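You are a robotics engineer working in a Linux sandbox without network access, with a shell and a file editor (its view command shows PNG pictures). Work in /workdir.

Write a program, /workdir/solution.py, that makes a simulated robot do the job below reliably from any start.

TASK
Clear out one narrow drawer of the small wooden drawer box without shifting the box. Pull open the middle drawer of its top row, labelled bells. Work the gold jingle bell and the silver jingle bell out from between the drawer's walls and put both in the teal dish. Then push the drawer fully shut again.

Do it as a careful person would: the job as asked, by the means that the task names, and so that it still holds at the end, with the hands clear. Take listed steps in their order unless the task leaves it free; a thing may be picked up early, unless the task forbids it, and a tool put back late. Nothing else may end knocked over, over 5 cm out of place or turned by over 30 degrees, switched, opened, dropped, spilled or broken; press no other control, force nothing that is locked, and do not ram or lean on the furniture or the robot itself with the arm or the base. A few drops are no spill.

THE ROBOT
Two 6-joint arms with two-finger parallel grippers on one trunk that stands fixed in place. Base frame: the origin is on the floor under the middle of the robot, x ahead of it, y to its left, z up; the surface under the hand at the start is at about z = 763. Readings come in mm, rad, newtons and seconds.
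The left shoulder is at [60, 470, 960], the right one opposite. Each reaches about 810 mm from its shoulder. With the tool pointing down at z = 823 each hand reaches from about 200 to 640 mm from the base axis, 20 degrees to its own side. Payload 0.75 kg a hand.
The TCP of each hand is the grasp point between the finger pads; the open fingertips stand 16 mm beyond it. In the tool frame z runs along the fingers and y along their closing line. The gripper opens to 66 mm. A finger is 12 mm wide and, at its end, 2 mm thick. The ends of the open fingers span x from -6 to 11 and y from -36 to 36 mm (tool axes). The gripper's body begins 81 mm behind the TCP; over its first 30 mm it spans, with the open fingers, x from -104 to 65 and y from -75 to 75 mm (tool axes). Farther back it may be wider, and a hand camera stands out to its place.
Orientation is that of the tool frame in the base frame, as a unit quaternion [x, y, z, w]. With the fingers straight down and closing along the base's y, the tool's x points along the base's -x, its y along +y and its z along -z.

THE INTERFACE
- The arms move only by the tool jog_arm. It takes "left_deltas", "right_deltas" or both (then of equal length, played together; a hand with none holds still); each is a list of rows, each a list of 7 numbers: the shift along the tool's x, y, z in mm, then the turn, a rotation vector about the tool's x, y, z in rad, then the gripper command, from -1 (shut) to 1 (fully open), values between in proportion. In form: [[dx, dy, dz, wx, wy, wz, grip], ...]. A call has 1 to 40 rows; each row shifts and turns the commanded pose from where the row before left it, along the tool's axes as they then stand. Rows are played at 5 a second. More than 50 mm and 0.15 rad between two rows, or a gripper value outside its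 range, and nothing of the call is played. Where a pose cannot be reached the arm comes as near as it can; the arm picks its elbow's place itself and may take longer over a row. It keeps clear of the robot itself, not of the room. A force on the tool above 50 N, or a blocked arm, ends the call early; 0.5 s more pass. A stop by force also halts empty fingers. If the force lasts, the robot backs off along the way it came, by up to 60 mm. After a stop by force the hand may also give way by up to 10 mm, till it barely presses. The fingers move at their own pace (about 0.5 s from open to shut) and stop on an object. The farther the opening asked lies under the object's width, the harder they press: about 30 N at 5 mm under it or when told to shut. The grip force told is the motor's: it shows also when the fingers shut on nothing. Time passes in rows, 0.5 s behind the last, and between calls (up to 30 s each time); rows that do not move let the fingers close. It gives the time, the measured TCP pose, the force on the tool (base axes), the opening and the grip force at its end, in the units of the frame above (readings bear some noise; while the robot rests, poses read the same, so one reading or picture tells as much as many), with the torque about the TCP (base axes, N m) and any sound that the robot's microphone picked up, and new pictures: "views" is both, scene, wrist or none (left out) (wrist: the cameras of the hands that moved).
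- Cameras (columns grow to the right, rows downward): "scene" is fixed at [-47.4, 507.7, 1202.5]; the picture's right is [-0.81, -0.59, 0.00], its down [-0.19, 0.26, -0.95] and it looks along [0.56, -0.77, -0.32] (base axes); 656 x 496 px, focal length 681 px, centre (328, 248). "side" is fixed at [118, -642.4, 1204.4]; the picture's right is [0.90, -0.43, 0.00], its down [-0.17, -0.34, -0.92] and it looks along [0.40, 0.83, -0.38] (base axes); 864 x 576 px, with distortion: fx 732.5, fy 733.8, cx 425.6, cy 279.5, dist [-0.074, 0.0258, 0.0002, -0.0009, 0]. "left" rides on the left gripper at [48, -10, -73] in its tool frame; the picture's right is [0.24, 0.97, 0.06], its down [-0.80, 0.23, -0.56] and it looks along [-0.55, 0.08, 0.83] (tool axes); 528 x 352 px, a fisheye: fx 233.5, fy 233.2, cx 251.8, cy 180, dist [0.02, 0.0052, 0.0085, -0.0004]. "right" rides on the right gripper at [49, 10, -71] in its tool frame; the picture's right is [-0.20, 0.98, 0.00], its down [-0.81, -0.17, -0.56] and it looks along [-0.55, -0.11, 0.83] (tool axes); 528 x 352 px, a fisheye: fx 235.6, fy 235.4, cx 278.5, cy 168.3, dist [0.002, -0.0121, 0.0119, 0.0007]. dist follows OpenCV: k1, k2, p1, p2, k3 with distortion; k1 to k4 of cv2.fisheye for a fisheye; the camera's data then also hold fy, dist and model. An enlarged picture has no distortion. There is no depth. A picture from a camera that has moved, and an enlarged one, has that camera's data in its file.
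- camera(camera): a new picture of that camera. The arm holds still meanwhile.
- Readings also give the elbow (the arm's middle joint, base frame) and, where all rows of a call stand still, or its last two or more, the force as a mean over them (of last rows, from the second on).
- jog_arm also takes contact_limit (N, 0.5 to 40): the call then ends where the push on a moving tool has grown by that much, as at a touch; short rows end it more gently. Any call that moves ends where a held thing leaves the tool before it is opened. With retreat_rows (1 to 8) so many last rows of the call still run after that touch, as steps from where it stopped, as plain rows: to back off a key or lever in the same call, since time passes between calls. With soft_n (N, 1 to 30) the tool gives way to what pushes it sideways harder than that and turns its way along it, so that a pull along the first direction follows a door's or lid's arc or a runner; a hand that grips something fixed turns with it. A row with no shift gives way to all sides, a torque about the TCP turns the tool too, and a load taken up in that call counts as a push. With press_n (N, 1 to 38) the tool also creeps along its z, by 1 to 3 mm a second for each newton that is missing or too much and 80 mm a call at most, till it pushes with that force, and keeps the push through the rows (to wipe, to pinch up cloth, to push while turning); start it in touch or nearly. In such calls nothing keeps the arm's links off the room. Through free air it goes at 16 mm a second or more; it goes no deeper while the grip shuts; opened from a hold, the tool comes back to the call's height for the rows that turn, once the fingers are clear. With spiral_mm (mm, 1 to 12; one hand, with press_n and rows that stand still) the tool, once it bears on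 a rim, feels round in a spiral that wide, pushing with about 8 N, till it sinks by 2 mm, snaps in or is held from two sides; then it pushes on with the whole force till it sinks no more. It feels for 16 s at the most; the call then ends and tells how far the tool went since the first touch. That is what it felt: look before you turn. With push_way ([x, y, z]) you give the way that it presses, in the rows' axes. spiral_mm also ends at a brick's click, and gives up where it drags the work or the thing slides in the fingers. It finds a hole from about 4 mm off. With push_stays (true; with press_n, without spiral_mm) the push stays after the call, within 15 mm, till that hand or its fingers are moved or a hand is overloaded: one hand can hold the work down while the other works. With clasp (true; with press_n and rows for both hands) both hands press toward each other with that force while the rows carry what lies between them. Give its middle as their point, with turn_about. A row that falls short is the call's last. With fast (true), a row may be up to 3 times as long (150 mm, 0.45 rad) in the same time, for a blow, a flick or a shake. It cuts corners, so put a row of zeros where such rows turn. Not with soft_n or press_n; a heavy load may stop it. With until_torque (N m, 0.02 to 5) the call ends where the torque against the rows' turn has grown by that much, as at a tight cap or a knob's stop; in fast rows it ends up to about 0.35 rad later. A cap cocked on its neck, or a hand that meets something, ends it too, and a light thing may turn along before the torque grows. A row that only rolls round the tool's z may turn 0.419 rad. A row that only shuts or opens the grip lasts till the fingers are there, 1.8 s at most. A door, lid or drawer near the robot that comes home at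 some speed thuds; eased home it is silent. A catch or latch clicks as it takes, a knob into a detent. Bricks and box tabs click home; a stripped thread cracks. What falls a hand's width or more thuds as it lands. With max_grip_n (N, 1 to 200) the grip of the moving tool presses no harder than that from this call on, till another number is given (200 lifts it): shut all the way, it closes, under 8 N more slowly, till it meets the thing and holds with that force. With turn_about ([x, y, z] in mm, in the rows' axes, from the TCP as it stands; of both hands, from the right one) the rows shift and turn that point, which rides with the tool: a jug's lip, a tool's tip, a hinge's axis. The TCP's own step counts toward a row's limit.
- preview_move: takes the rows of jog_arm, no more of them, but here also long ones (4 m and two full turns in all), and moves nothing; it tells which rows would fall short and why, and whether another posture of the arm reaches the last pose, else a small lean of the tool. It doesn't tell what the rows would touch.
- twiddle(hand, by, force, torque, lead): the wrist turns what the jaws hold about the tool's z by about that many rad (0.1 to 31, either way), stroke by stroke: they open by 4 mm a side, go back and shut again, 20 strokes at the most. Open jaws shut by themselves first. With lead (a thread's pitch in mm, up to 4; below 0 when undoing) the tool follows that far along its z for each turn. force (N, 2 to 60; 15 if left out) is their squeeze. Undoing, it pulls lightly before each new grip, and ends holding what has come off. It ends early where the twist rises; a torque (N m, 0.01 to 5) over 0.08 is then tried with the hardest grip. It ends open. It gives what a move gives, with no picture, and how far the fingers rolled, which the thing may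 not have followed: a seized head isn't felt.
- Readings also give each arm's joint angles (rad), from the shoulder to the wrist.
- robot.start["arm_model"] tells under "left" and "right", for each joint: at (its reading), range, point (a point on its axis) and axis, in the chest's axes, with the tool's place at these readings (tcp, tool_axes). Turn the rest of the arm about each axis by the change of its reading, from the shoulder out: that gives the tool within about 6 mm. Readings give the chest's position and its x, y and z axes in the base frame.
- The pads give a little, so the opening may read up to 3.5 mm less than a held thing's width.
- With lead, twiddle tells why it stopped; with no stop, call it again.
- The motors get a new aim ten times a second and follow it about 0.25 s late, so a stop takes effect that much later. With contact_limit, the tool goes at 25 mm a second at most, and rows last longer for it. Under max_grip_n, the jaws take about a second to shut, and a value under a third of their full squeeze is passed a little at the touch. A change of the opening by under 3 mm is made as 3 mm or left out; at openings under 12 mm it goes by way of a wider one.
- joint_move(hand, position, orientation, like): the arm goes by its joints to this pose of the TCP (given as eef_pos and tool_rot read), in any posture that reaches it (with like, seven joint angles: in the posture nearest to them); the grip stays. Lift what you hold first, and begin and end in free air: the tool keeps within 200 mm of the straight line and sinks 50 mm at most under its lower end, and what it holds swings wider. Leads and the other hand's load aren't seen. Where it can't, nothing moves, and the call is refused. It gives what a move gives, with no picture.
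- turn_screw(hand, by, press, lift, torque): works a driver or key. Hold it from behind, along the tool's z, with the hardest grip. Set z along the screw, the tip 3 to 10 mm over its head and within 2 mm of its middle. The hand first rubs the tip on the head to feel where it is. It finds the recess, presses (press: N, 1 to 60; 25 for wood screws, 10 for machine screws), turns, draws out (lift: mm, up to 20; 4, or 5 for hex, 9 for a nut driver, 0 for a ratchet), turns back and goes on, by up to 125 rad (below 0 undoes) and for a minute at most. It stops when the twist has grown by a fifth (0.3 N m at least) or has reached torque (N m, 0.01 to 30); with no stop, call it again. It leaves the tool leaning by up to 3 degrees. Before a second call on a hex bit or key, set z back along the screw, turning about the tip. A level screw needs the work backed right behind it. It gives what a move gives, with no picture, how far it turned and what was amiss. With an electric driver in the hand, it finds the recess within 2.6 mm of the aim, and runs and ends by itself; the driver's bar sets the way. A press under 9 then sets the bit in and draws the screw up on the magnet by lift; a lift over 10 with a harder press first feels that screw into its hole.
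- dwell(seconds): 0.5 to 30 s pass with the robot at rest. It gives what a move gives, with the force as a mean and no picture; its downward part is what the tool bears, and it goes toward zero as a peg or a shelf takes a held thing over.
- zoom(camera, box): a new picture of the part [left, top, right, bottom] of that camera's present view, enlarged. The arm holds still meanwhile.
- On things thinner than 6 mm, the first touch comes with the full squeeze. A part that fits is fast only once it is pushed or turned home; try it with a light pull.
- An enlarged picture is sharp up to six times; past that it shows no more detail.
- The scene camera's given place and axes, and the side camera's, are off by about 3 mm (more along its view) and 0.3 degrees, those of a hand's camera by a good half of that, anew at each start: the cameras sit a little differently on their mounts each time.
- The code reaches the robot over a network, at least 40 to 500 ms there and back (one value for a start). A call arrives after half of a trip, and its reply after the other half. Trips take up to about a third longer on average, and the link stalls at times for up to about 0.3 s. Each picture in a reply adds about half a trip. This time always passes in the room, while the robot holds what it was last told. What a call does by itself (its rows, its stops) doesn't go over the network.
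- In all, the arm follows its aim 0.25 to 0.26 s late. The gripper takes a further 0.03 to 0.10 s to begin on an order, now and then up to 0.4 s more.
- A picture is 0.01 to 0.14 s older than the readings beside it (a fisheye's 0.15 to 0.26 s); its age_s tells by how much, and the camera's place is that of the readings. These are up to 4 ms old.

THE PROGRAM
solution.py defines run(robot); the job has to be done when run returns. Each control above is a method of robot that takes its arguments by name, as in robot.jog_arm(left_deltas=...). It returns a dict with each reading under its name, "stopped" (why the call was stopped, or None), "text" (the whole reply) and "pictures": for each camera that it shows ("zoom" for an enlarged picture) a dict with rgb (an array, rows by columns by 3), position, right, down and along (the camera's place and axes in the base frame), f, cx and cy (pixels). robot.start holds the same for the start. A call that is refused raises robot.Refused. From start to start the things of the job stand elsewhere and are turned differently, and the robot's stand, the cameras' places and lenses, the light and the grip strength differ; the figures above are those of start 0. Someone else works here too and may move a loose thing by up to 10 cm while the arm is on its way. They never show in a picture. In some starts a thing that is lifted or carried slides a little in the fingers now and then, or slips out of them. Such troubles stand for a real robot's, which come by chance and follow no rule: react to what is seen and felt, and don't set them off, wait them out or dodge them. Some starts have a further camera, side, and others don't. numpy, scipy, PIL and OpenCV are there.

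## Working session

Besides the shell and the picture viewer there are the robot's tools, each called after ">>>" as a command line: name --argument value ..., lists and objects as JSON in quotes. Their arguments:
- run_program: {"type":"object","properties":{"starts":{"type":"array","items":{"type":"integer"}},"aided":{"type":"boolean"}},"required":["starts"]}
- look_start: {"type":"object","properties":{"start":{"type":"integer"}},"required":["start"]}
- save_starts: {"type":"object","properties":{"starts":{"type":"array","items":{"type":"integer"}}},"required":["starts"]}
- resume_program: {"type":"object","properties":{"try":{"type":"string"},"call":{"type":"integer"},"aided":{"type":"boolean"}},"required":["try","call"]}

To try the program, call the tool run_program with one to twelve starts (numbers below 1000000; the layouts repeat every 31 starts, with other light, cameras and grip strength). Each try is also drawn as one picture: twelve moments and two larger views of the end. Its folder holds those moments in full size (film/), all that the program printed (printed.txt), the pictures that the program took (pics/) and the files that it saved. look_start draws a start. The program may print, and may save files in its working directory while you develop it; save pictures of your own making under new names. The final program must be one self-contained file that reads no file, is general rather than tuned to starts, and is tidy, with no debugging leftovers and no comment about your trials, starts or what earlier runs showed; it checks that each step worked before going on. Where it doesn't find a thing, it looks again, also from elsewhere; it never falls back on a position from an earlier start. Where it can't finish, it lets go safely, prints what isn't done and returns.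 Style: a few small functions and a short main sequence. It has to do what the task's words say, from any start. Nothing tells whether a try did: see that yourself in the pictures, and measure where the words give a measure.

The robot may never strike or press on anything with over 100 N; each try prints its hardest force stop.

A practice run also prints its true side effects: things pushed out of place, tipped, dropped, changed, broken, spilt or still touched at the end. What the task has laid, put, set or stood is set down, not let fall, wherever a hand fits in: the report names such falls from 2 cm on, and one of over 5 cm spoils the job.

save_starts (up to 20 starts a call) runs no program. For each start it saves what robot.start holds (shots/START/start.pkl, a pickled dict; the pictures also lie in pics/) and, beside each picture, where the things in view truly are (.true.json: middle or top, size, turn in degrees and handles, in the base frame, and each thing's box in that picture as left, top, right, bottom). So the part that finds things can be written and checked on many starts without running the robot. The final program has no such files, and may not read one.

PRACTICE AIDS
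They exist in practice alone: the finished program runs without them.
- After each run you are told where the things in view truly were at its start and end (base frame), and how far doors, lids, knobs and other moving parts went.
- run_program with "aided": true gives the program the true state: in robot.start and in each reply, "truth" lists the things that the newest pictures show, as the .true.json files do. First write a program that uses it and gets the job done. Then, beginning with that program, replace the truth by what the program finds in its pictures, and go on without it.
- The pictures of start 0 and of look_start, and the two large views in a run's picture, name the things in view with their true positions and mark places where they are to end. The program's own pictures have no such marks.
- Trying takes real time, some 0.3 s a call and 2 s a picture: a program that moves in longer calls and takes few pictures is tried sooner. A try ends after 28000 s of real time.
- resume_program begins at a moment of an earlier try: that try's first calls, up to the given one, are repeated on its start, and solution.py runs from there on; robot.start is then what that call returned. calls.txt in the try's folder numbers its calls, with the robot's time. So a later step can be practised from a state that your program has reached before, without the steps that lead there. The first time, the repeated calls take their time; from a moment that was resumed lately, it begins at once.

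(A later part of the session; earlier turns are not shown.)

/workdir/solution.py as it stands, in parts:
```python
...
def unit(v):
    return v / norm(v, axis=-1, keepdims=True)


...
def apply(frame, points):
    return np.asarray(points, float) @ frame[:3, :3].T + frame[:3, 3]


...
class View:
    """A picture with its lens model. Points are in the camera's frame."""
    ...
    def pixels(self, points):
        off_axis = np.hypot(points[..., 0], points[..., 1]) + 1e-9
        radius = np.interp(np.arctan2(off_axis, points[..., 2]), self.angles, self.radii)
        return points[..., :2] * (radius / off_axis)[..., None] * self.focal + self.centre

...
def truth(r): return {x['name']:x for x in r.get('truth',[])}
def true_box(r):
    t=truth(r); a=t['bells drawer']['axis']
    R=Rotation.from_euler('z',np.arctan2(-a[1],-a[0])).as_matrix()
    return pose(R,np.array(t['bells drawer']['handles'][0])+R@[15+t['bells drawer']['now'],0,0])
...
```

>>> run_program --starts '[17,48,26,3]' --aided true

```text
start 17: the program ran to its end; ended at 129 s after 69 calls; force stops 0; side effects: none; picture: runs/008_start17/film.png
truly, at the start (base frame, mm): bells drawer middle [550.0, 793.0, 844.0], slid to 0.0 (shut 0.0, open 95.0); sorting dish middle [407.0, 597.0, 772.0], turned 1.0 degrees; small drawer box middle [560.0, 795.0, 824.0], turned -84.0 degrees; front of the card base middle [420.0, -192.0, 760.0], turned to -0.0 degrees (shut 0.0, open 178.0); folded red card base middle [420.0, -192.0, 760.0], turned -84.0 degrees; blank pulpboard tag middle [599.0, -31.0, 760.0], turned -80.0 degrees; cocoa card middle [619.0, 346.0, 768.0], turned -82.0 degrees; twine drawer middle [560.0, 701.0, 844.0], slid to 0.0 (shut 0.0, open 95.0); kraft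 pulpboard tag middle [636.0, -97.0, 760.0], turned -98.0 degrees; tag with a heart outline middle [614.0, -170.0, 760.0], turned -82.0 degrees; spare drawer middle [560.0, 701.0, 783.0], slid to 0.0 (shut 0.0, open 95.0); ink pad lid middle [688.0, 510.0, 772.0], turned -67.0 degrees; clear stamp block middle [644.0, 201.0, 773.0], turned -83.0 degrees; glass craft mat middle [693.0, 343.0, 763.0], turned -84.0 degrees; tag with embossing powder middle [633.0, -247.0, 760.0], turned -95.0 degrees; ink pad middle [747.0, 396.0, 774.0], turned -80.0 degrees
truly, at the end (base frame, mm): bells drawer middle [555.0, 798.0, 844.0], slid to 0.1 (shut 0.0, open 95.0); sorting dish middle [407.0, 597.0, 772.0], turned 1.0 degrees; small drawer box middle [565.0, 799.0, 824.0], turned -83.0 degrees; gems drawer middle [555.0, 798.0, 783.0], slid to 0.0 (shut 0.0, open 95.0); twine drawer middle [567.0, 706.0, 844.0], slid to 0.0 (shut 0.0, open 95.0); buttons drawer middle [544.0, 891.0, 844.0], slid to 0.0 (shut 0.0, open 95.0); spare drawer middle [567.0, 706.0, 783.0], slid to 0.0 (shut 0.0, open 95.0); foam drawer middle [544.0, 891.0, 783.0], slid to 0.0 (shut 0.0, open 95.0); small enamel dot middle [429.0, 977.0, 762.0], turned -33.0 degrees; small enamel dot middle [421.0, 982.0, 762.0], turned -33.0 degrees; enamel dot backing film middle [448.0, 991.0, 760.0], turned -33.0 degrees; small enamel dot middle [428.0, 991.0, 762.0], turned -33.0 degrees; large enamel dot middle [412.0, 988.0, 762.0], turned -33.0 degrees; large enamel dot middle [418.0, 997.0, 762.0], turned -33.0 degrees; large enamel dot middle [424.0, 1007.0, 762.0], turned -33.0 degrees; large enamel dot middle [431.0, 1017.0, 762.0], turned -33.0 degrees
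truly, parts that move: bells drawer slides from 0 (shut) to 95 (open) mm: 0 at the start, 0 to 75.3 on the way, 0.1 at the end; front of the card base turns from 0 (shut) to 178 (open) degrees: -0 at the start, -0 to -0 on the way, -0 at the end; twine drawer slides from 0 (shut) to 95 (open) mm: 0 at the start, 0 to 0 on the way, 0 at the end; spare drawer slides from 0 (shut) to 95 (open) mm: 0 at the start, 0 to 0 on the way, 0 at the end; gems drawer slides from 0 (shut) to 95 (open) mm: 0 at the start, 0 to 0 on the way, 0 at the end; buttons drawer slides from 0 (shut) to 95 (open) mm: 0 at the start, 0 to 0 on the way, 0 at the end; foam drawer slides from 0 (shut) to 95 (open) mm: 0 at the start, 0 to 0 on the way, 0 at the end; stamp press lid turns from 0 (shut) to 186 (open) degrees: -1.2 at the start, -1.2 to -1.2 on the way, -1.2 at the end

start 48: the program ran to its end; ended at 119 s after 68 calls; force stops 0; side effects: none; picture: runs/008_start48/film.png
truly, at the start (base frame, mm): bells drawer middle [550.0, 793.0, 844.0], slid to 0.0 (shut 0.0, open 95.0); sorting dish middle [407.0, 597.0, 772.0], turned 1.0 degrees; small drawer box middle [560.0, 795.0, 824.0], turned -84.0 degrees; front of the card base middle [420.0, -192.0, 760.0], turned to -0.0 degrees (shut 0.0, open 178.0); folded red card base middle [420.0, -192.0, 760.0], turned -84.0 degrees; blank pulpboard tag middle [599.0, -31.0, 760.0], turned -80.0 degrees; buttons drawer middle [540.0, 886.0, 844.0], slid to 0.0 (shut 0.0, open 95.0); kraft pulpboard tag middle [636.0, -97.0, 760.0], turned -98.0 degrees; tag with a heart outline middle [614.0, -170.0, 760.0], turned -82.0 degrees; enamel dot backing film middle [448.0, 991.0, 760.0], turned -33.0 degrees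; twine drawer middle [560.0, 701.0, 844.0], slid to 0.0 (shut 0.0, open 95.0); clear stamp block middle [644.0, 201.0, 773.0], turned -83.0 degrees
truly, at the end (base frame, mm): bells drawer middle [556.0, 797.0, 844.0], slid to 3.7 (shut 0.0, open 95.0); sorting dish middle [407.0, 597.0, 772.0], turned 1.0 degrees; small drawer box middle [569.0, 799.0, 824.0], turned -84.0 degrees; gems drawer middle [560.0, 797.0, 783.0], slid to 0.0 (shut 0.0, open 95.0); twine drawer middle [570.0, 705.0, 844.0], slid to 0.0 (shut 0.0, open 95.0); buttons drawer middle [550.0, 890.0, 844.0], slid to 0.0 (shut 0.0, open 95.0); spare drawer middle [570.0, 705.0, 783.0], slid to 0.0 (shut 0.0, open 95.0); foam drawer middle [550.0, 890.0, 783.0], slid to 0.0 (shut 0.0, open 95.0); small enamel dot middle [421.0, 982.0, 762.0], turned -33.0 degrees; enamel dot backing film middle [448.0, 991.0, 760.0], turned -33.0 degrees; large enamel dot middle [412.0, 988.0, 762.0], turned -33.0 degrees; large enamel dot middle [418.0, 997.0, 762.0], turned -33.0 degrees; large enamel dot middle [424.0, 1007.0, 762.0], turned -33.0 degrees; large enamel dot middle [431.0, 1017.0, 762.0], turned -33.0 degrees; stamp press lid middle [747.0, 777.0, 771.0], turned to -1.2 degrees (shut 0.0, open 186.0); hinged stamp press middle [752.0, 780.0, 768.0], turned -54.0 degrees
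truly, parts that move: bells drawer slides from 0 (shut) to 95 (open) mm: 0 at the start, 0 to 83.8 on the way, 3.7 at the end; front of the card base turns from 0 (shut) to 178 (open) degrees: -0 at the start, -0 to -0 on the way, -0 at the end; buttons drawer slides from 0 (shut) to 95 (open) mm: 0 at the start, 0 to 0 on the way, 0 at the end; twine drawer slides from 0 (shut) to 95 (open) mm: 0 at the start, 0 to 0 on the way, 0 at the end; gems drawer slides from 0 (shut) to 95 (open) mm: 0 at the start, 0 to 0 on the way, 0 at the end; spare drawer slides from 0 (shut) to 95 (open) mm: 0 at the start, 0 to 0 on the way, 0 at the end; foam drawer slides from 0 (shut) to 95 (open) mm: 0 at the start, 0 to 0 on the way, 0 at the end; stamp press lid turns from 0 (shut) to 186 (open) degrees: -1.2 at the start, -1.2 to -1.2 on the way, -1.2 at the end

start 26: the program ran to its end; ended at 143 s after 68 calls; force stops 0; side effects: none; picture: runs/008_start26/film.png
truly, at the start (base frame, mm): bells drawer middle [634.0, -18.0, 846.0], slid to 0.0 (shut 0.0, open 95.0); sorting dish middle [464.0, -176.0, 775.0], turned 116.0 degrees; small drawer box middle [644.0, -18.0, 825.0], turned -93.0 degrees; buttons drawer middle [639.0, 75.0, 846.0], slid to 0.0 (shut 0.0, open 95.0); enamel dot backing film middle [615.0, 200.0, 762.0], turned -120.0 degrees; twine drawer middle [629.0, -111.0, 846.0], slid to 0.0 (shut 0.0, open 95.0); foam drawer middle [639.0, 75.0, 785.0], slid to 0.0 (shut 0.0, open 95.0); blue pulpboard tag middle [606.0, 284.0, 762.0], turned -118.0 degrees; gems drawer middle [634.0, -18.0, 785.0], slid to 0.0 (shut 0.0, open 95.0); spare drawer middle [629.0, -111.0, 785.0], slid to 0.0 (shut 0.0, open 95.0); cream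 pulpboard tag middle [669.0, 360.0, 762.0], turned -38.0 degrees; cocoa card middle [629.0, -471.0, 769.0], turned -91.0 degrees; ink pad lid middle [724.0, -320.0, 774.0], turned -76.0 degrees
truly, at the end (base frame, mm): bells drawer middle [639.0, -14.0, 846.0], slid to 0.1 (shut 0.0, open 95.0); sorting dish middle [464.0, -176.0, 775.0], turned 116.0 degrees; small drawer box middle [649.0, -15.0, 825.0], turned -93.0 degrees; gems drawer middle [639.0, -14.0, 785.0], slid to 0.0 (shut 0.0, open 95.0); twine drawer middle [634.0, -107.0, 846.0], slid to 0.0 (shut 0.0, open 95.0); buttons drawer middle [644.0, 79.0, 846.0], slid to 0.0 (shut 0.0, open 95.0); spare drawer middle [634.0, -107.0, 785.0], slid to 0.0 (shut 0.0, open 95.0); foam drawer middle [644.0, 79.0, 785.0], slid to 0.0 (shut 0.0, open 95.0); small enamel dot middle [612.0, 170.0, 763.0], turned -120.0 degrees; small enamel dot middle [602.0, 176.0, 763.0], turned -120.0 degrees; small enamel dot middle [616.0, 178.0, 763.0], turned -120.0 degrees; small enamel dot middle [606.0, 184.0, 763.0], turned -120.0 degrees; small enamel dot middle [621.0, 186.0, 763.0], turned -120.0 degrees; small enamel dot middle [611.0, 191.0, 763.0], turned -120.0 degrees; small enamel dot middle [625.0, 193.0, 763.0], turned -120.0 degrees; small enamel dot middle [615.0, 199.0, 763.0], turned -120.0 degrees
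truly, parts that move: bells drawer slides from 0 (shut) to 95 (open) mm: 0 at the start, 0 to 78.1 on the way, 0.1 at the end; buttons drawer slides from 0 (shut) to 95 (open) mm: 0 at the start, 0 to 0 on the way, 0 at the end; twine drawer slides from 0 (shut) to 95 (open) mm: 0 at the start, 0 to 0 on the way, 0 at the end; foam drawer slides from 0 (shut) to 95 (open) mm: 0 at the start, 0 to 0 on the way, 0 at the end; gems drawer slides from 0 (shut) to 95 (open) mm: 0 at the start, 0 to 0 on the way, 0 at the end; spare drawer slides from 0 (shut) to 95 (open) mm: 0 at the start, 0 to 0 on the way, 0 at the end; stamp press lid turns from 0 (shut) to 186 (open) degrees: -1.2 at the start, -1.2 to -1.2 on the way, -1.2 at the end; press crank turns from 0 (shut) to 1080 (open) degrees: 0 at the start, 0 to 0 on the way, 0 at the end

start 3: the program ran to its end; ended at 112 s after 62 calls; force stops 0; side effects: none; picture: runs/008_start3/film.png
truly, at the start (base frame, mm): bells drawer middle [571.0, -10.0, 844.0], slid to 0.0 (shut 0.0, open 95.0); sorting dish middle [381.0, -120.0, 773.0], turned -62.0 degrees; small drawer box middle [581.0, -11.0, 823.0], turned -92.0 degrees; buttons drawer middle [575.0, 83.0, 844.0], slid to 0.0 (shut 0.0, open 95.0); twine drawer middle [568.0, -104.0, 844.0], slid to 0.0 (shut 0.0, open 95.0); foam drawer middle [575.0, 83.0, 783.0], slid to 0.0 (shut 0.0, open 95.0); spare drawer middle [568.0, -104.0, 783.0], slid to 0.0 (shut 0.0, open 95.0); blue pulpboard tag middle [512.0, 277.0, 760.0], turned -93.0 degrees; gems drawer middle [571.0, -10.0, 783.0], slid to 0.0 (shut 0.0, open 95.0); enamel dot backing film middle [615.0, 186.0, 759.0], turned -93.0 degrees; ink pad lid middle [666.0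, -311.0, 772.0], turned -76.0 degrees; cocoa card middle [573.0, -463.0, 767.0], turned -90.0 degrees; glass craft mat middle [646.0, -477.0, 762.0], turned -92.0 degrees; pull tab middle [594.0, -541.0, 767.0], slid to 0.0 (shut 0.0, open 12.0); cream pulpboard tag middle [601.0, 383.0, 760.0], turned -107.0 degrees; ink pad middle [708.0, -432.0, 773.0], turned -89.0 degrees
truly, at the end (base frame, mm): bells drawer middle [575.0, -7.0, 844.0], slid to 2.4 (shut 0.0, open 95.0); sorting dish middle [381.0, -120.0, 773.0], turned -62.0 degrees; small drawer box middle [587.0, -8.0, 823.0], turned -92.0 degrees; gems drawer middle [578.0, -7.0, 783.0], slid to 0.0 (shut 0.0, open 95.0); twine drawer middle [574.0, -101.0, 844.0], slid to 0.0 (shut 0.0, open 95.0); buttons drawer middle [581.0, 86.0, 844.0], slid to 0.0 (shut 0.0, open 95.0); spare drawer middle [574.0, -101.0, 783.0], slid to 0.0 (shut 0.0, open 95.0); foam drawer middle [581.0, 86.0, 783.0], slid to 0.0 (shut 0.0, open 95.0); enamel dot backing film middle [615.0, 186.0, 759.0], turned -93.0 degrees; large enamel dot middle [594.0, 215.0, 762.0], turned -93.0 degrees; blue pulpboard tag middle [512.0, 277.0, 760.0], turned -93.0 degrees; stamp press lid middle [789.0, -83.0, 770.0], turned to -1.2 degrees (shut 0.0, open 186.0); hinged stamp press middle [795.0, -84.0, 768.0], turned -96.0 degrees; press crank middle [770.0, 174.0, 892.0], turned to 0.0 degrees (shut 0.0, open 1080.0); ink pad lid middle [666.0, -311.0, 772.0], turned -76.0 degrees; white plastic tub middle [808.0, -253.0, 812.0], turned -94.0 degrees
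truly, parts that move: bells drawer slides from 0 (shut) to 95 (open) mm: 0 at the start, 0 to 85 on the way, 2.4 at the end; buttons drawer slides from 0 (shut) to 95 (open) mm: 0 at the start, 0 to 0 on the way, 0 at the end; twine drawer slides from 0 (shut) to 95 (open) mm: 0 at the start, 0 to 0 on the way, 0 at the end; foam drawer slides from 0 (shut) to 95 (open) mm: 0 at the start, 0 to 0 on the way, 0 at the end; spare drawer slides from 0 (shut) to 95 (open) mm: 0 at the start, 0 to 0 on the way, 0 at the end; gems drawer slides from 0 (shut) to 95 (open) mm: 0 at the start, 0 to 0 on the way, 0 at the end; pull tab slides from 0 (shut) to 12 (open) mm: 0 at the start, 0 to 0 on the way, 0 at the end; press crank turns from 0 (shut) to 1080 (open) degrees: 0 at the start, 0 to 0 on the way, 0 at the end
```

```bash
cd /workdir && for s in 17 48 26 3; do echo == $s; grep -E '##|STOP|SOUND|Error' runs/008_start$s/out.txt; done
```

```text
== 17
## -12 dF [4.  0.7 2.9] dp [1.9 0.7 1.9] box [ 64.5   0.2 -20. ] slide 5.8 tilt 0
## -30 dF [ 4.5 -0.5  3.1] dp [ 3.1 -2.   1.9] box [ 49.1  -3.1 -20. ] slide 7.7 tilt 0
## -18 dF [-5.1 -3.7  3.7] dp [-0.3 -2.3  0.3] box [ 50.2  -2.2 -20. ] slide 1.2 tilt 0
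## 0 dF [-7.2 -2.5  2.2] dp [-2.5  2.9  0.9] box [ 64.7   2.2 -20. ] slide -0.0 tilt 0
## push box dF [-7.2 -1.7  1.8] dp [-3.5  4.8  0.9] box [ 75.    4.1 -20. ] slide -0.0 tilt 0
## down F [-6.9 -0.2 15.6] p [ 0.7  5.4 -0.4] box [ 76.1   5.  -20. ] slide -0.0 tilt 0
## down -12 dF [ 2.1 -0.4 16.2] p [-4.3  5.3 -0.3] box [ 76.1   5.  -20. ] slide 4.9 tilt 0
## down -30 dF [3.1 2.  8.1] p [-24.2   4.9   0.4] box [ 75.    4.1 -20. ] slide 23.7 tilt 0
## down -50 dF [2.1 2.3 8.7] p [-44.4   4.4   0.4] box [ 74.    4.2 -20. ] slide 43.0 tilt 0
## down -70 dF [2.7 0.2 7.4] p [-63.2   3.6   0.3] box [ 73.    4.3 -20. ] slide 60.3 tilt 0
## down -88 dF [ 1.9 -1.5  7.5] p [-80.8   1.9  -0.5] box [ 71.    4.5 -20. ] slide 75.3 tilt 0
## down -70 dF [-2.  -4.9 13.6] p [-65.6   2.4  -0.4] box [ 71.    4.5 -20. ] slide 61.2 tilt 0
## down -50 dF [-2.  -1.8 11.4] p [-46.6   2.5  -0.3] box [ 71.    4.5 -20. ] slide 42.3 tilt 0
## down -30 dF [-3.5 -1.1 10.1] p [-26.    2.9  -0.4] box [ 72.    4.4 -20. ] slide 21.9 tilt 0
## down -12 dF [-3.3 -1.1  9.2] p [-8.6  3.1 -0.4] box [ 72.    4.4 -20. ] slide 4.8 tilt 0
SOUND heard thud
## down 0 dF [-10.2  -1.9  12.3] p [ 0.4  4.8 -0.8] box [ 75.2   6.1 -20. ] slide -0.0 tilt 0
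== 48
## -12 dF [0.7 0.8 6.4] dp [ 2.  -0.9  1.8] box [ 68.6   0.8 -20. ] slide 10.8 tilt 0
## -30 dF [-0.4 -0.6  6.2] dp [ 0.6 -1.   1.7] box [ 68.6   0.8 -20. ] slide 29.9 tilt 0
## -18 dF [-1.1 -0.2  0. ] dp [-1.2 -1.2  0.2] box [ 68.6   0.8 -20. ] slide 19.7 tilt 0
## 0 dF [-2.4 -0.  -0.4] dp [-2.   0.2 -1.1] box [ 68.6   0.8 -20. ] slide 0.9 tilt 0
## push box dF [-6.3 -1.8  1.7] dp [-4.2  1.9 -1.2] box [ 76.9   2.9 -20. ] slide -0.0 tilt 0
## down F [-4.2 -0.8 15.2] p [ 1.2  3.5 -2.1] box [ 77.9   2.8 -20. ] slide -0.0 tilt 0
## down -12 dF [-2.2 -6.2 16.9] p [-5.7  3.6 -2.1] box [ 77.9   2.8 -20. ] slide 6.8 tilt 0
## down -30 dF [-1.  -3.2  8.7] p [-25.9   3.2  -1.6] box [ 77.9   2.8 -20. ] slide 26.9 tilt 0
## down -50 dF [-1.  -3.8  8.6] p [-46.2   3.7  -1.7] box [ 77.9   2.8 -20. ] slide 47.1 tilt 0
## down -70 dF [-2.  -2.7  8.9] p [-66.    3.6  -1.7] box [ 77.9   2.8 -20. ] slide 67.2 tilt 0
## down -88 dF [-6.9 -7.5 20.7] p [-84.8   3.9  -4.6] box [ 76.9   2.9 -19. ] slide 83.8 tilt 1
## down -70 dF [1.4 1.8 8.3] p [-65.7   3.6  -2.1] box [ 77.9   2.8 -20. ] slide 66.8 tilt 0
## down -50 dF [1.4 0.8 7.3] p [-46.9   3.6  -2.2] box [ 77.9   2.8 -20. ] slide 47.9 tilt 0
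## down -30 dF [0.2 2.4 8.6] p [-26.3   3.5  -2.3] box [ 77.9   2.8 -20. ] slide 27.3 tilt 0
## down -12 dF [0.8 0.9 7.5] p [-8.7  3.2 -2.4] box [ 77.9   2.8 -20. ] slide 10.0 tilt 0
SOUND heard thud
## down 0 dF [-5.4 -0.3 11.5] p [ 1.8  3.5 -3. ] box [ 78.    3.8 -20. ] slide -0.0 tilt 0
== 26
## -12 dF [1.4 0.4 7.4] dp [ 2.5 -0.1  8.8] box [ 68.1  -0.8 -21. ] slide 8.7 tilt 0
## -30 dF [ 1.7 -1.4  6.6] dp [2.4 0.6 7.2] box [ 68.1  -0.8 -21. ] slide 25.8 tilt 0
## -18 dF [-1.5 -0.7  2.3] dp [-2.1 -1.5 -0.5] box [ 68.1  -0.8 -21. ] slide 18.3 tilt 0
SOUND heard thud
## 0 dF [11.6 20.4  3.3] dp [-1.1 -1.5 -0.2] box [ 68.1  -0.8 -21. ] slide -0.0 tilt 0
## push box dF [-7.9 -2.7  2.3] dp [-6.   4.6 -0.1] box [ 74.9   3.5 -21. ] slide -0.0 tilt 0
## down F [ 3.2 14.9 11.6] p [ 0.4  5.5 -0.3] box [ 74.9   3.5 -21. ] slide -0.0 tilt 0
## down -12 dF [1.8 1.3 6.7] p [-8.3  5.3  0. ] box [ 74.9   3.5 -21. ] slide 8.0 tilt 0
## down -30 dF [-0.   0.7  6.8] p [-27.8   4.5   0.1] box [ 73.9   3.4 -21. ] slide 26.3 tilt 0
## down -50 dF [-0.7 -2.1  6.5] p [-45.4   3.7  -0.2] box [ 73.9   3.4 -21. ] slide 43.1 tilt 0
## down -70 dF [-2.5 -6.7  6.3] p [-64.    3.6  -0.2] box [ 73.    2.4 -21. ] slide 61.4 tilt 0
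## down -88 dF [-4.2 -9.1  6. ] p [-81.7   2.1  -0. ] box [ 72.    2.3 -21. ] slide 78.1 tilt 0
## down -70 dF [2.7 2.6 9. ] p [-66.1   2.1  -0.4] box [ 72.    2.3 -21. ] slide 62.7 tilt 0
## down -50 dF [2.7 6.2 9.1] p [-47.2   2.   -0.4] box [ 72.    2.3 -21. ] slide 43.9 tilt 0
## down -30 dF [2.  3.1 8.2] p [-28.1   2.4  -0.6] box [ 72.    2.3 -21. ] slide 24.9 tilt 0
## down -12 dF [0.3 2.6 7. ] p [-9.9  2.7 -0.4] box [ 72.    2.3 -21. ] slide 6.8 tilt 0
## down 0 dF [-5.2  0.3  8.9] p [-1.2  3.9 -0.4] box [ 73.9   3.4 -21. ] slide -0.0 tilt 0
== 3
## -12 dF [-0.5 -1.1  1.8] dp [1.8 1.9 8.2] box [ 68.1   0.3 -21. ] slide 10.6 tilt 0
## -30 dF [ 1.3 -0.   3.2] dp [1.7 1.7 7.3] box [ 68.1   0.3 -21. ] slide 28.7 tilt 0
## -18 dF [-5. -6.  0.] dp [-1.5  0.3  0.8] box [ 68.1   0.3 -21. ] slide 19.8 tilt 0
## 0 dF [ 0.8 -0.7  1.5] dp [-1.3  0.   0.4] box [ 68.1   0.3 -21. ] slide 1.3 tilt 0
## push box dF [-1.2  4.6  2. ] dp [-5.8  3.3  0.5] box [ 73.9   3.6 -21. ] slide -0.0 tilt 0
## down F [ 1.9 12.7 12.6] p [0.9 3.8 0.8] box [ 74.9   4.6 -21. ] slide -0.0 tilt 0
## down -12 dF [ -2.6 -10.9  16.7] p [-8.1  3.8  0.8] box [ 74.9   4.6 -21. ] slide 8.5 tilt 0
## down -30 dF [ 0.  -0.4  9.7] p [-29.5   3.7   0.9] box [ 74.9   4.6 -21. ] slide 30.0 tilt 0
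## down -50 dF [-1.9 -2.  10.8] p [-48.4   3.5   0.8] box [ 74.9   3.6 -21. ] slide 48.6 tilt 0
## down -70 dF [ -7.3 -16.4  18. ] p [-67.5   3.4   0.8] box [ 74.9   3.6 -21. ] slide 67.8 tilt 0
## down -88 dF [ -4.8 -11.6   9.4] p [-84.9   3.1   0.8] box [ 73.9   3.6 -21. ] slide 85.0 tilt 0
## down -70 dF [4.7 3.9 6.4] p [-68.1   3.1   0.6] box [ 73.9   3.6 -21. ] slide 68.6 tilt 0
## down -50 dF [3.7 2.4 7.2] p [-46.9   3.4   0.8] box [ 73.9   3.6 -21. ] slide 47.2 tilt 0
## down -30 dF [4.1 2.4 8.3] p [-27.4   3.4   0.6] box [ 73.9   3.6 -21. ] slide 27.7 tilt 0
## down -12 dF [2.3 1.8 7. ] p [-9.7  3.3  0.4] box [ 73.9   3.6 -21. ] slide 10.1 tilt 0
## down 0 dF [3.  5.3 7.7] p [0.  3.3 0.4] box [ 73.9   3.6 -21. ] slide 0.6 tilt 0
```

```bash
cd /workdir
cat > t9.py <<'EOF'
import pickle,sys
from solution import *
def draw(im,view,cam,P,col,S=1):
    px=view.pixels(apply(inv(cam),P))
    cv2.polylines(im,[np.round(((px+.5)*S-.5)*16).astype(np.int32)],False,col,1,cv2.LINE_AA,4)
if __name__=='__main__':
    log=pickle.load(open(sys.argv[1]+'/log.pkl','rb'))
    ims=[]
    for n,k,r in log:
        if 'truth' in r and 'bells drawer' in truth(r): s=truth(r)['bells drawer']['now']
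        if n=='zoom':
            v=View(r['pictures']['zoom']); im=np.ascontiguousarray(np.clip(v.rgb*1.4,0,255).astype(np.uint8)[...,::-1])
            if len(sys.argv)>2:
              for y in (-1,1):
                draw(im,v,k['cam'],[[-s+6,y*39,-15],[-s+20,y*39,-15]],(0,255,0))
                draw(im,v,k['cam'],[[-s+40,y*39,-15],[-s+55,y*39,-15]],(0,255,0))
                draw(im,v,k['cam'],[[-s+6,y*39,30],[-s+20,y*39,30]],(0,0,255))
                draw(im,v,k['cam'],[[-s+40,y*39,30],[-s+55,y*39,30]],(0,0,255))
              draw(im,v,k['cam'],[[-s+6,-10,36],[-s+6,10,36],[-s,10,36],[-s,-10,36]],(255,0,0))
              draw(im,v,k['cam'],[[0,-10,43],[0,10,43]],(255,0,0))
            ims.append(im)
    ims=(ims+[ims[0]*0]*6)[:6]
    cv2.imwrite('v/a.png',np.vstack([np.hstack(ims[:3]),np.hstack(ims[3:])]))
EOF
python3 t9.py runs/007_start20 1
```

```text
(no output)
```

View /workdir/v/a.png

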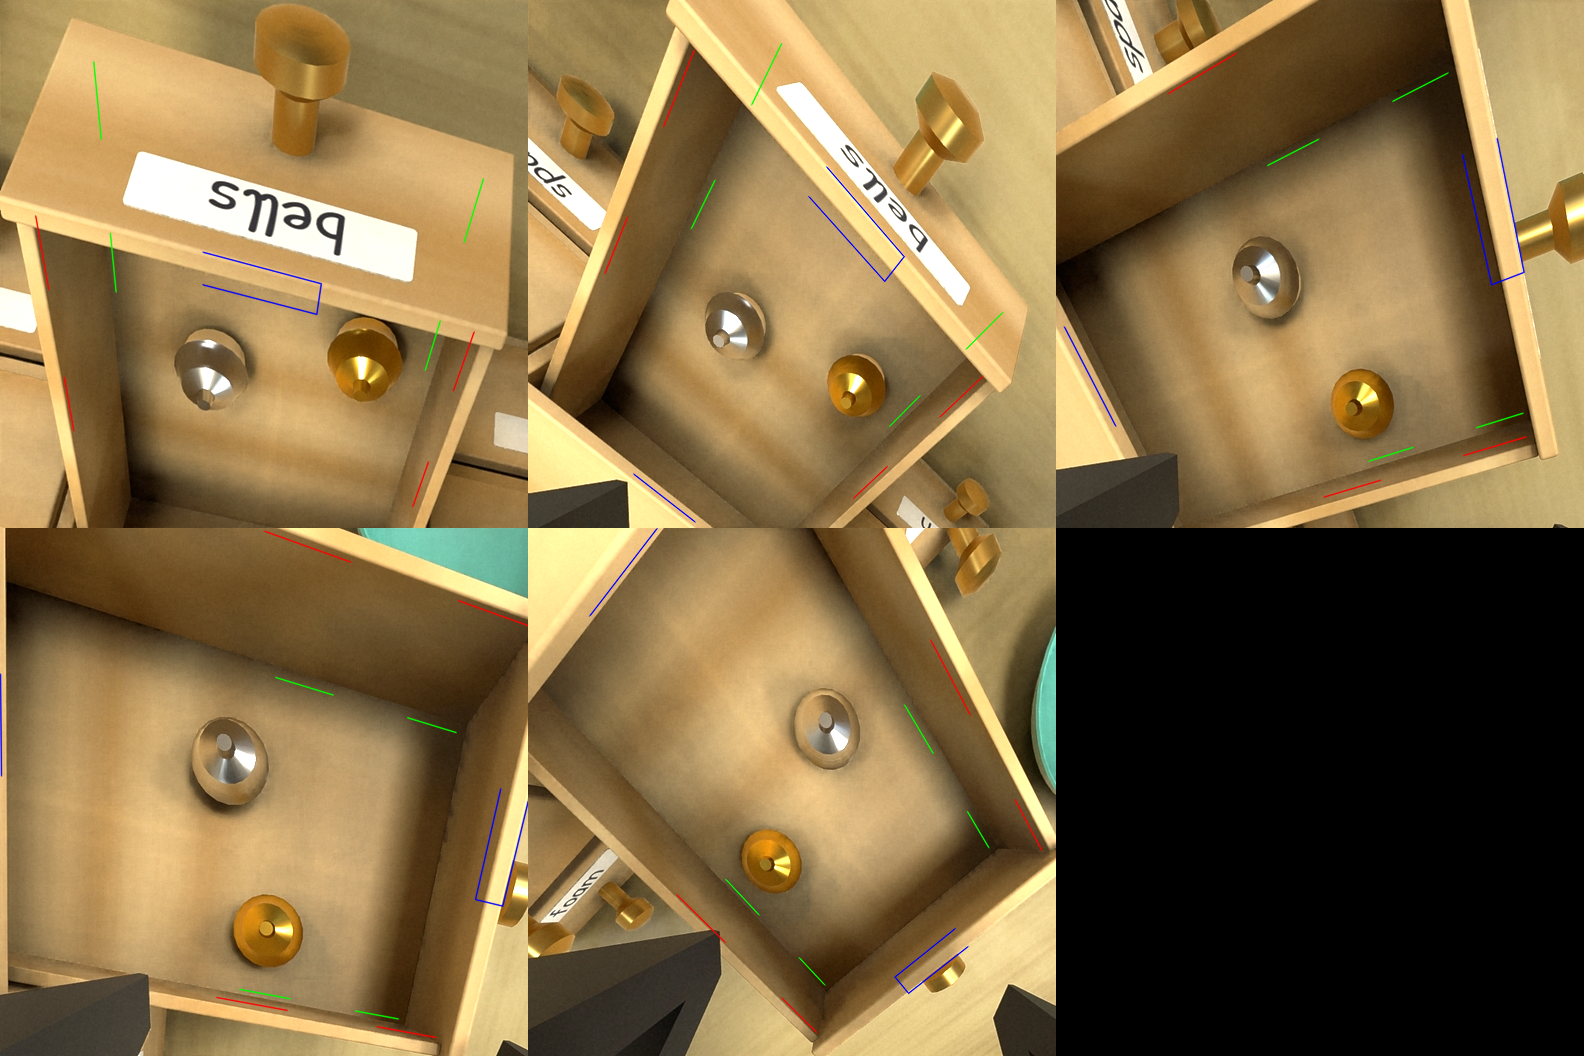

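```bash
cd /workdir && cat > t10.py <<'EOF'
import pickle,sys
from solution import *
def load(d):
    log=pickle.load(open(d+'/log.pkl','rb')); out=[]
    for n,k,r in log:
        if 'truth' in r and 'bells drawer' in truth(r): s=truth(r)['bells drawer']['now']
        if n=='zoom': out.append((View(r['pictures']['zoom']),k['cam']))
    return out,s
tiles=[]
for d in ('runs/007_start20','runs/007_start5'):
  vs,s=load(d); row=[]
  for name,fn,A,Z in (('y+',lambda a,z,t:np.stack([-s+15+55*t+0*a,a+0*t,z+0*t],-1),(35,47),(22,40)),('y-',lambda a,z,t:np.stack([-s+15+55*t+0*a,-a+0*t,z+0*t],-1),(35,47),(22,40)),
      ('floor',lambda a,z,t:np.stack([-s+35+35*t+0*a,-a+0*t,z+0*t],-1),(35,47),(-24,-6)),
      ('front',lambda a,z,t:np.stack([-s+a+0*t,-35+70*t+0*a,z+0*t],-1),(-4,8),(26,44)),('top',lambda a,z,t:np.stack([a+0*t,-35+70*t+0*a,z+0*t],-1),(-6,6),(34,52))):
    a,z,t=np.meshgrid(np.arange(*A,.1),np.arange(*Z,.1),np.linspace(0,1,12))
    P=fn(a,z,t); acc=0
    for v,cam in vs:
        g=cv2.GaussianBlur(np.log(v.rgb.sum(2)+30),(0,0),1); m=np.hypot(*np.gradient(g))
        px=v.pixels(apply(inv(cam),P)); acc=acc+np.minimum(np.median(map_coordinates(m,[px[...,1],px[...,0]],order=1),-1),0.08)
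    im=cv2.applyColorMap((acc/acc.max()*255).astype(np.uint8)[::-1],cv2.COLORMAP_VIRIDIS); im=cv2.resize(im,None,fx=2,fy=2)
    i=np.unravel_index(acc.argmax(),acc.shape); print(d,name,a[i][0],z[i][0])
    im[::20,::2]=255; im[::2,::20]=255; im[:,0]=0
    row.append(im)
  tiles.append(np.hstack(row))
cv2.imwrite('v/a.png',np.vstack(tiles))
EOF
python3 t10.py
```

```text
runs/007_start20 y+ 42.2000000000001 36.0000000000002
runs/007_start20 y- 40.40000000000008 28.900000000000098
runs/007_start20 floor 40.80000000000008 -14.89999999999987
runs/007_start20 front 4.000000000000007 35.10000000000013
runs/007_start20 top 1.899999999999972 38.10000000000006
runs/007_start5 y+ 41.40000000000009 27.70000000000008
runs/007_start5 y- 41.30000000000009 22.500000000000007
runs/007_start5 floor 44.10000000000013 -16.099999999999888
runs/007_start5 front 4.6000000000000085 34.20000000000012
runs/007_start5 top -0.6000000000000192 41.80000000000011
```

View /workdir/v/a.png

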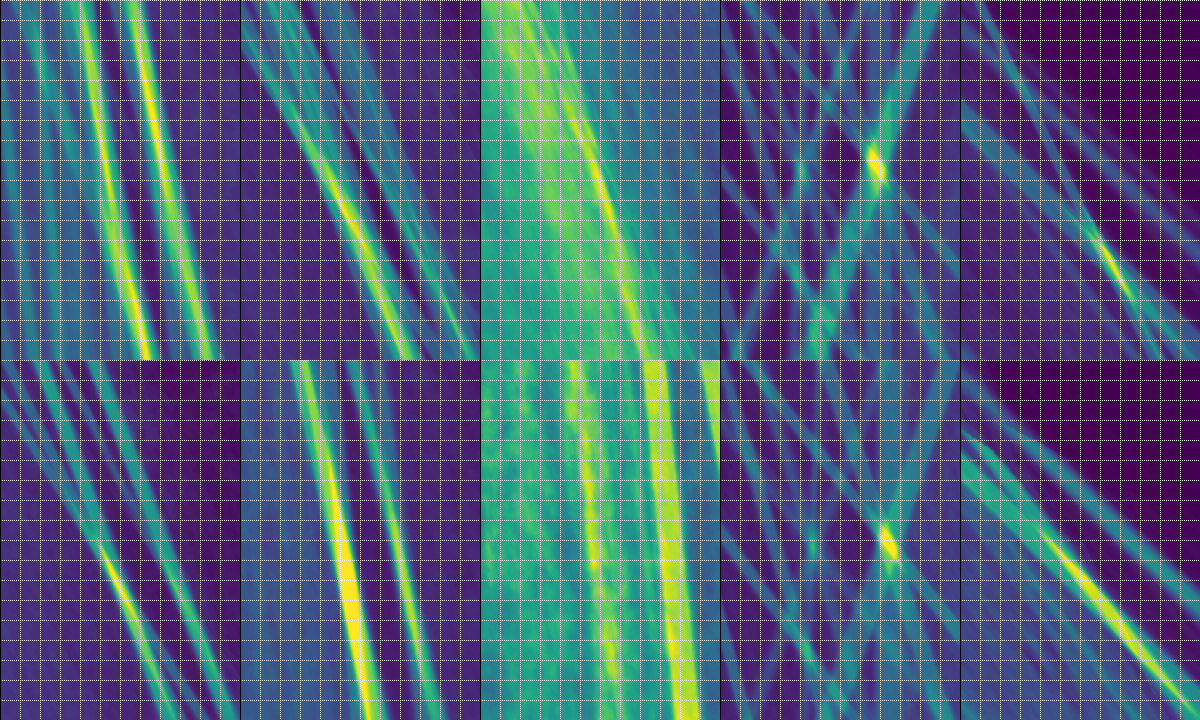

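```bash
cd /workdir && cat > t11.py <<'EOF'
import pickle,sys
from solution import *
tiles=[]
for d in ('runs/007_start20','runs/007_start5','runs/007_start26'):
    log=pickle.load(open(d+'/log.pkl','rb')); B=inv(true_box(log[0][2])); bells={}
    for n,k,r in log:
        for t in r.get('truth',[]):
            if 'jingle' in t['name']: bells[t['name']+str(t.get('colour',t['size']))]=t
    for nm,t in bells.items():
        print(d,t)
        row=[]
        for n,k,r in log:
            if n=='zoom':
                v=View(r['pictures']['zoom']); c=apply(B,t['centre']); cam=k['cam']
                w=unit(c-cam[:3,3]); a=unit(np.cross(w,[0,0,1])); b=np.cross(w,a)
                g=np.linspace(-14,14,224); P=c+g[None,:,None]*a+g[:,None,None]*b
                px=v.pixels(apply(inv(cam),P)).astype(np.float32)
                im=np.ascontiguousarray(np.clip(cv2.remap(v.rgb,px,None,cv2.INTER_CUBIC)*1.3,0,255).astype(np.uint8)[...,::-1])
                cv2.putText(im,'%.0f'%np.degrees(np.arccos(-w[2])),(3,14),0,.5,(0,0,255))
                row.append(im)
        tiles.append(np.vstack((row+[row[0]*0]*5)[:5]))
cv2.imwrite('v/a.png',np.hstack(tiles))
EOF
python3 t11.py
```

```text
runs/007_start20 {'name': 'jingle bell', 'centre': [402.0, 55.0, 833.0], 'size': [19.0, 19.0, 19.0], 'yaw': 116.0, 'tilt': 0, 'foot_top_z': [823.0, 843.0]}
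runs/007_start5 {'name': 'jingle bell', 'centre': [451.0, -104.0, 831.0], 'size': [16.0, 16.0, 17.0], 'yaw': 39.0, 'tilt': 0, 'foot_top_z': [822.0, 839.0]}
runs/007_start26 {'name': 'jingle bell', 'centre': [549.0, -18.0, 840.0], 'size': [16.0, 16.0, 17.0], 'yaw': -121.0, 'tilt': 0, 'foot_top_z': [832.0, 849.0]}
```

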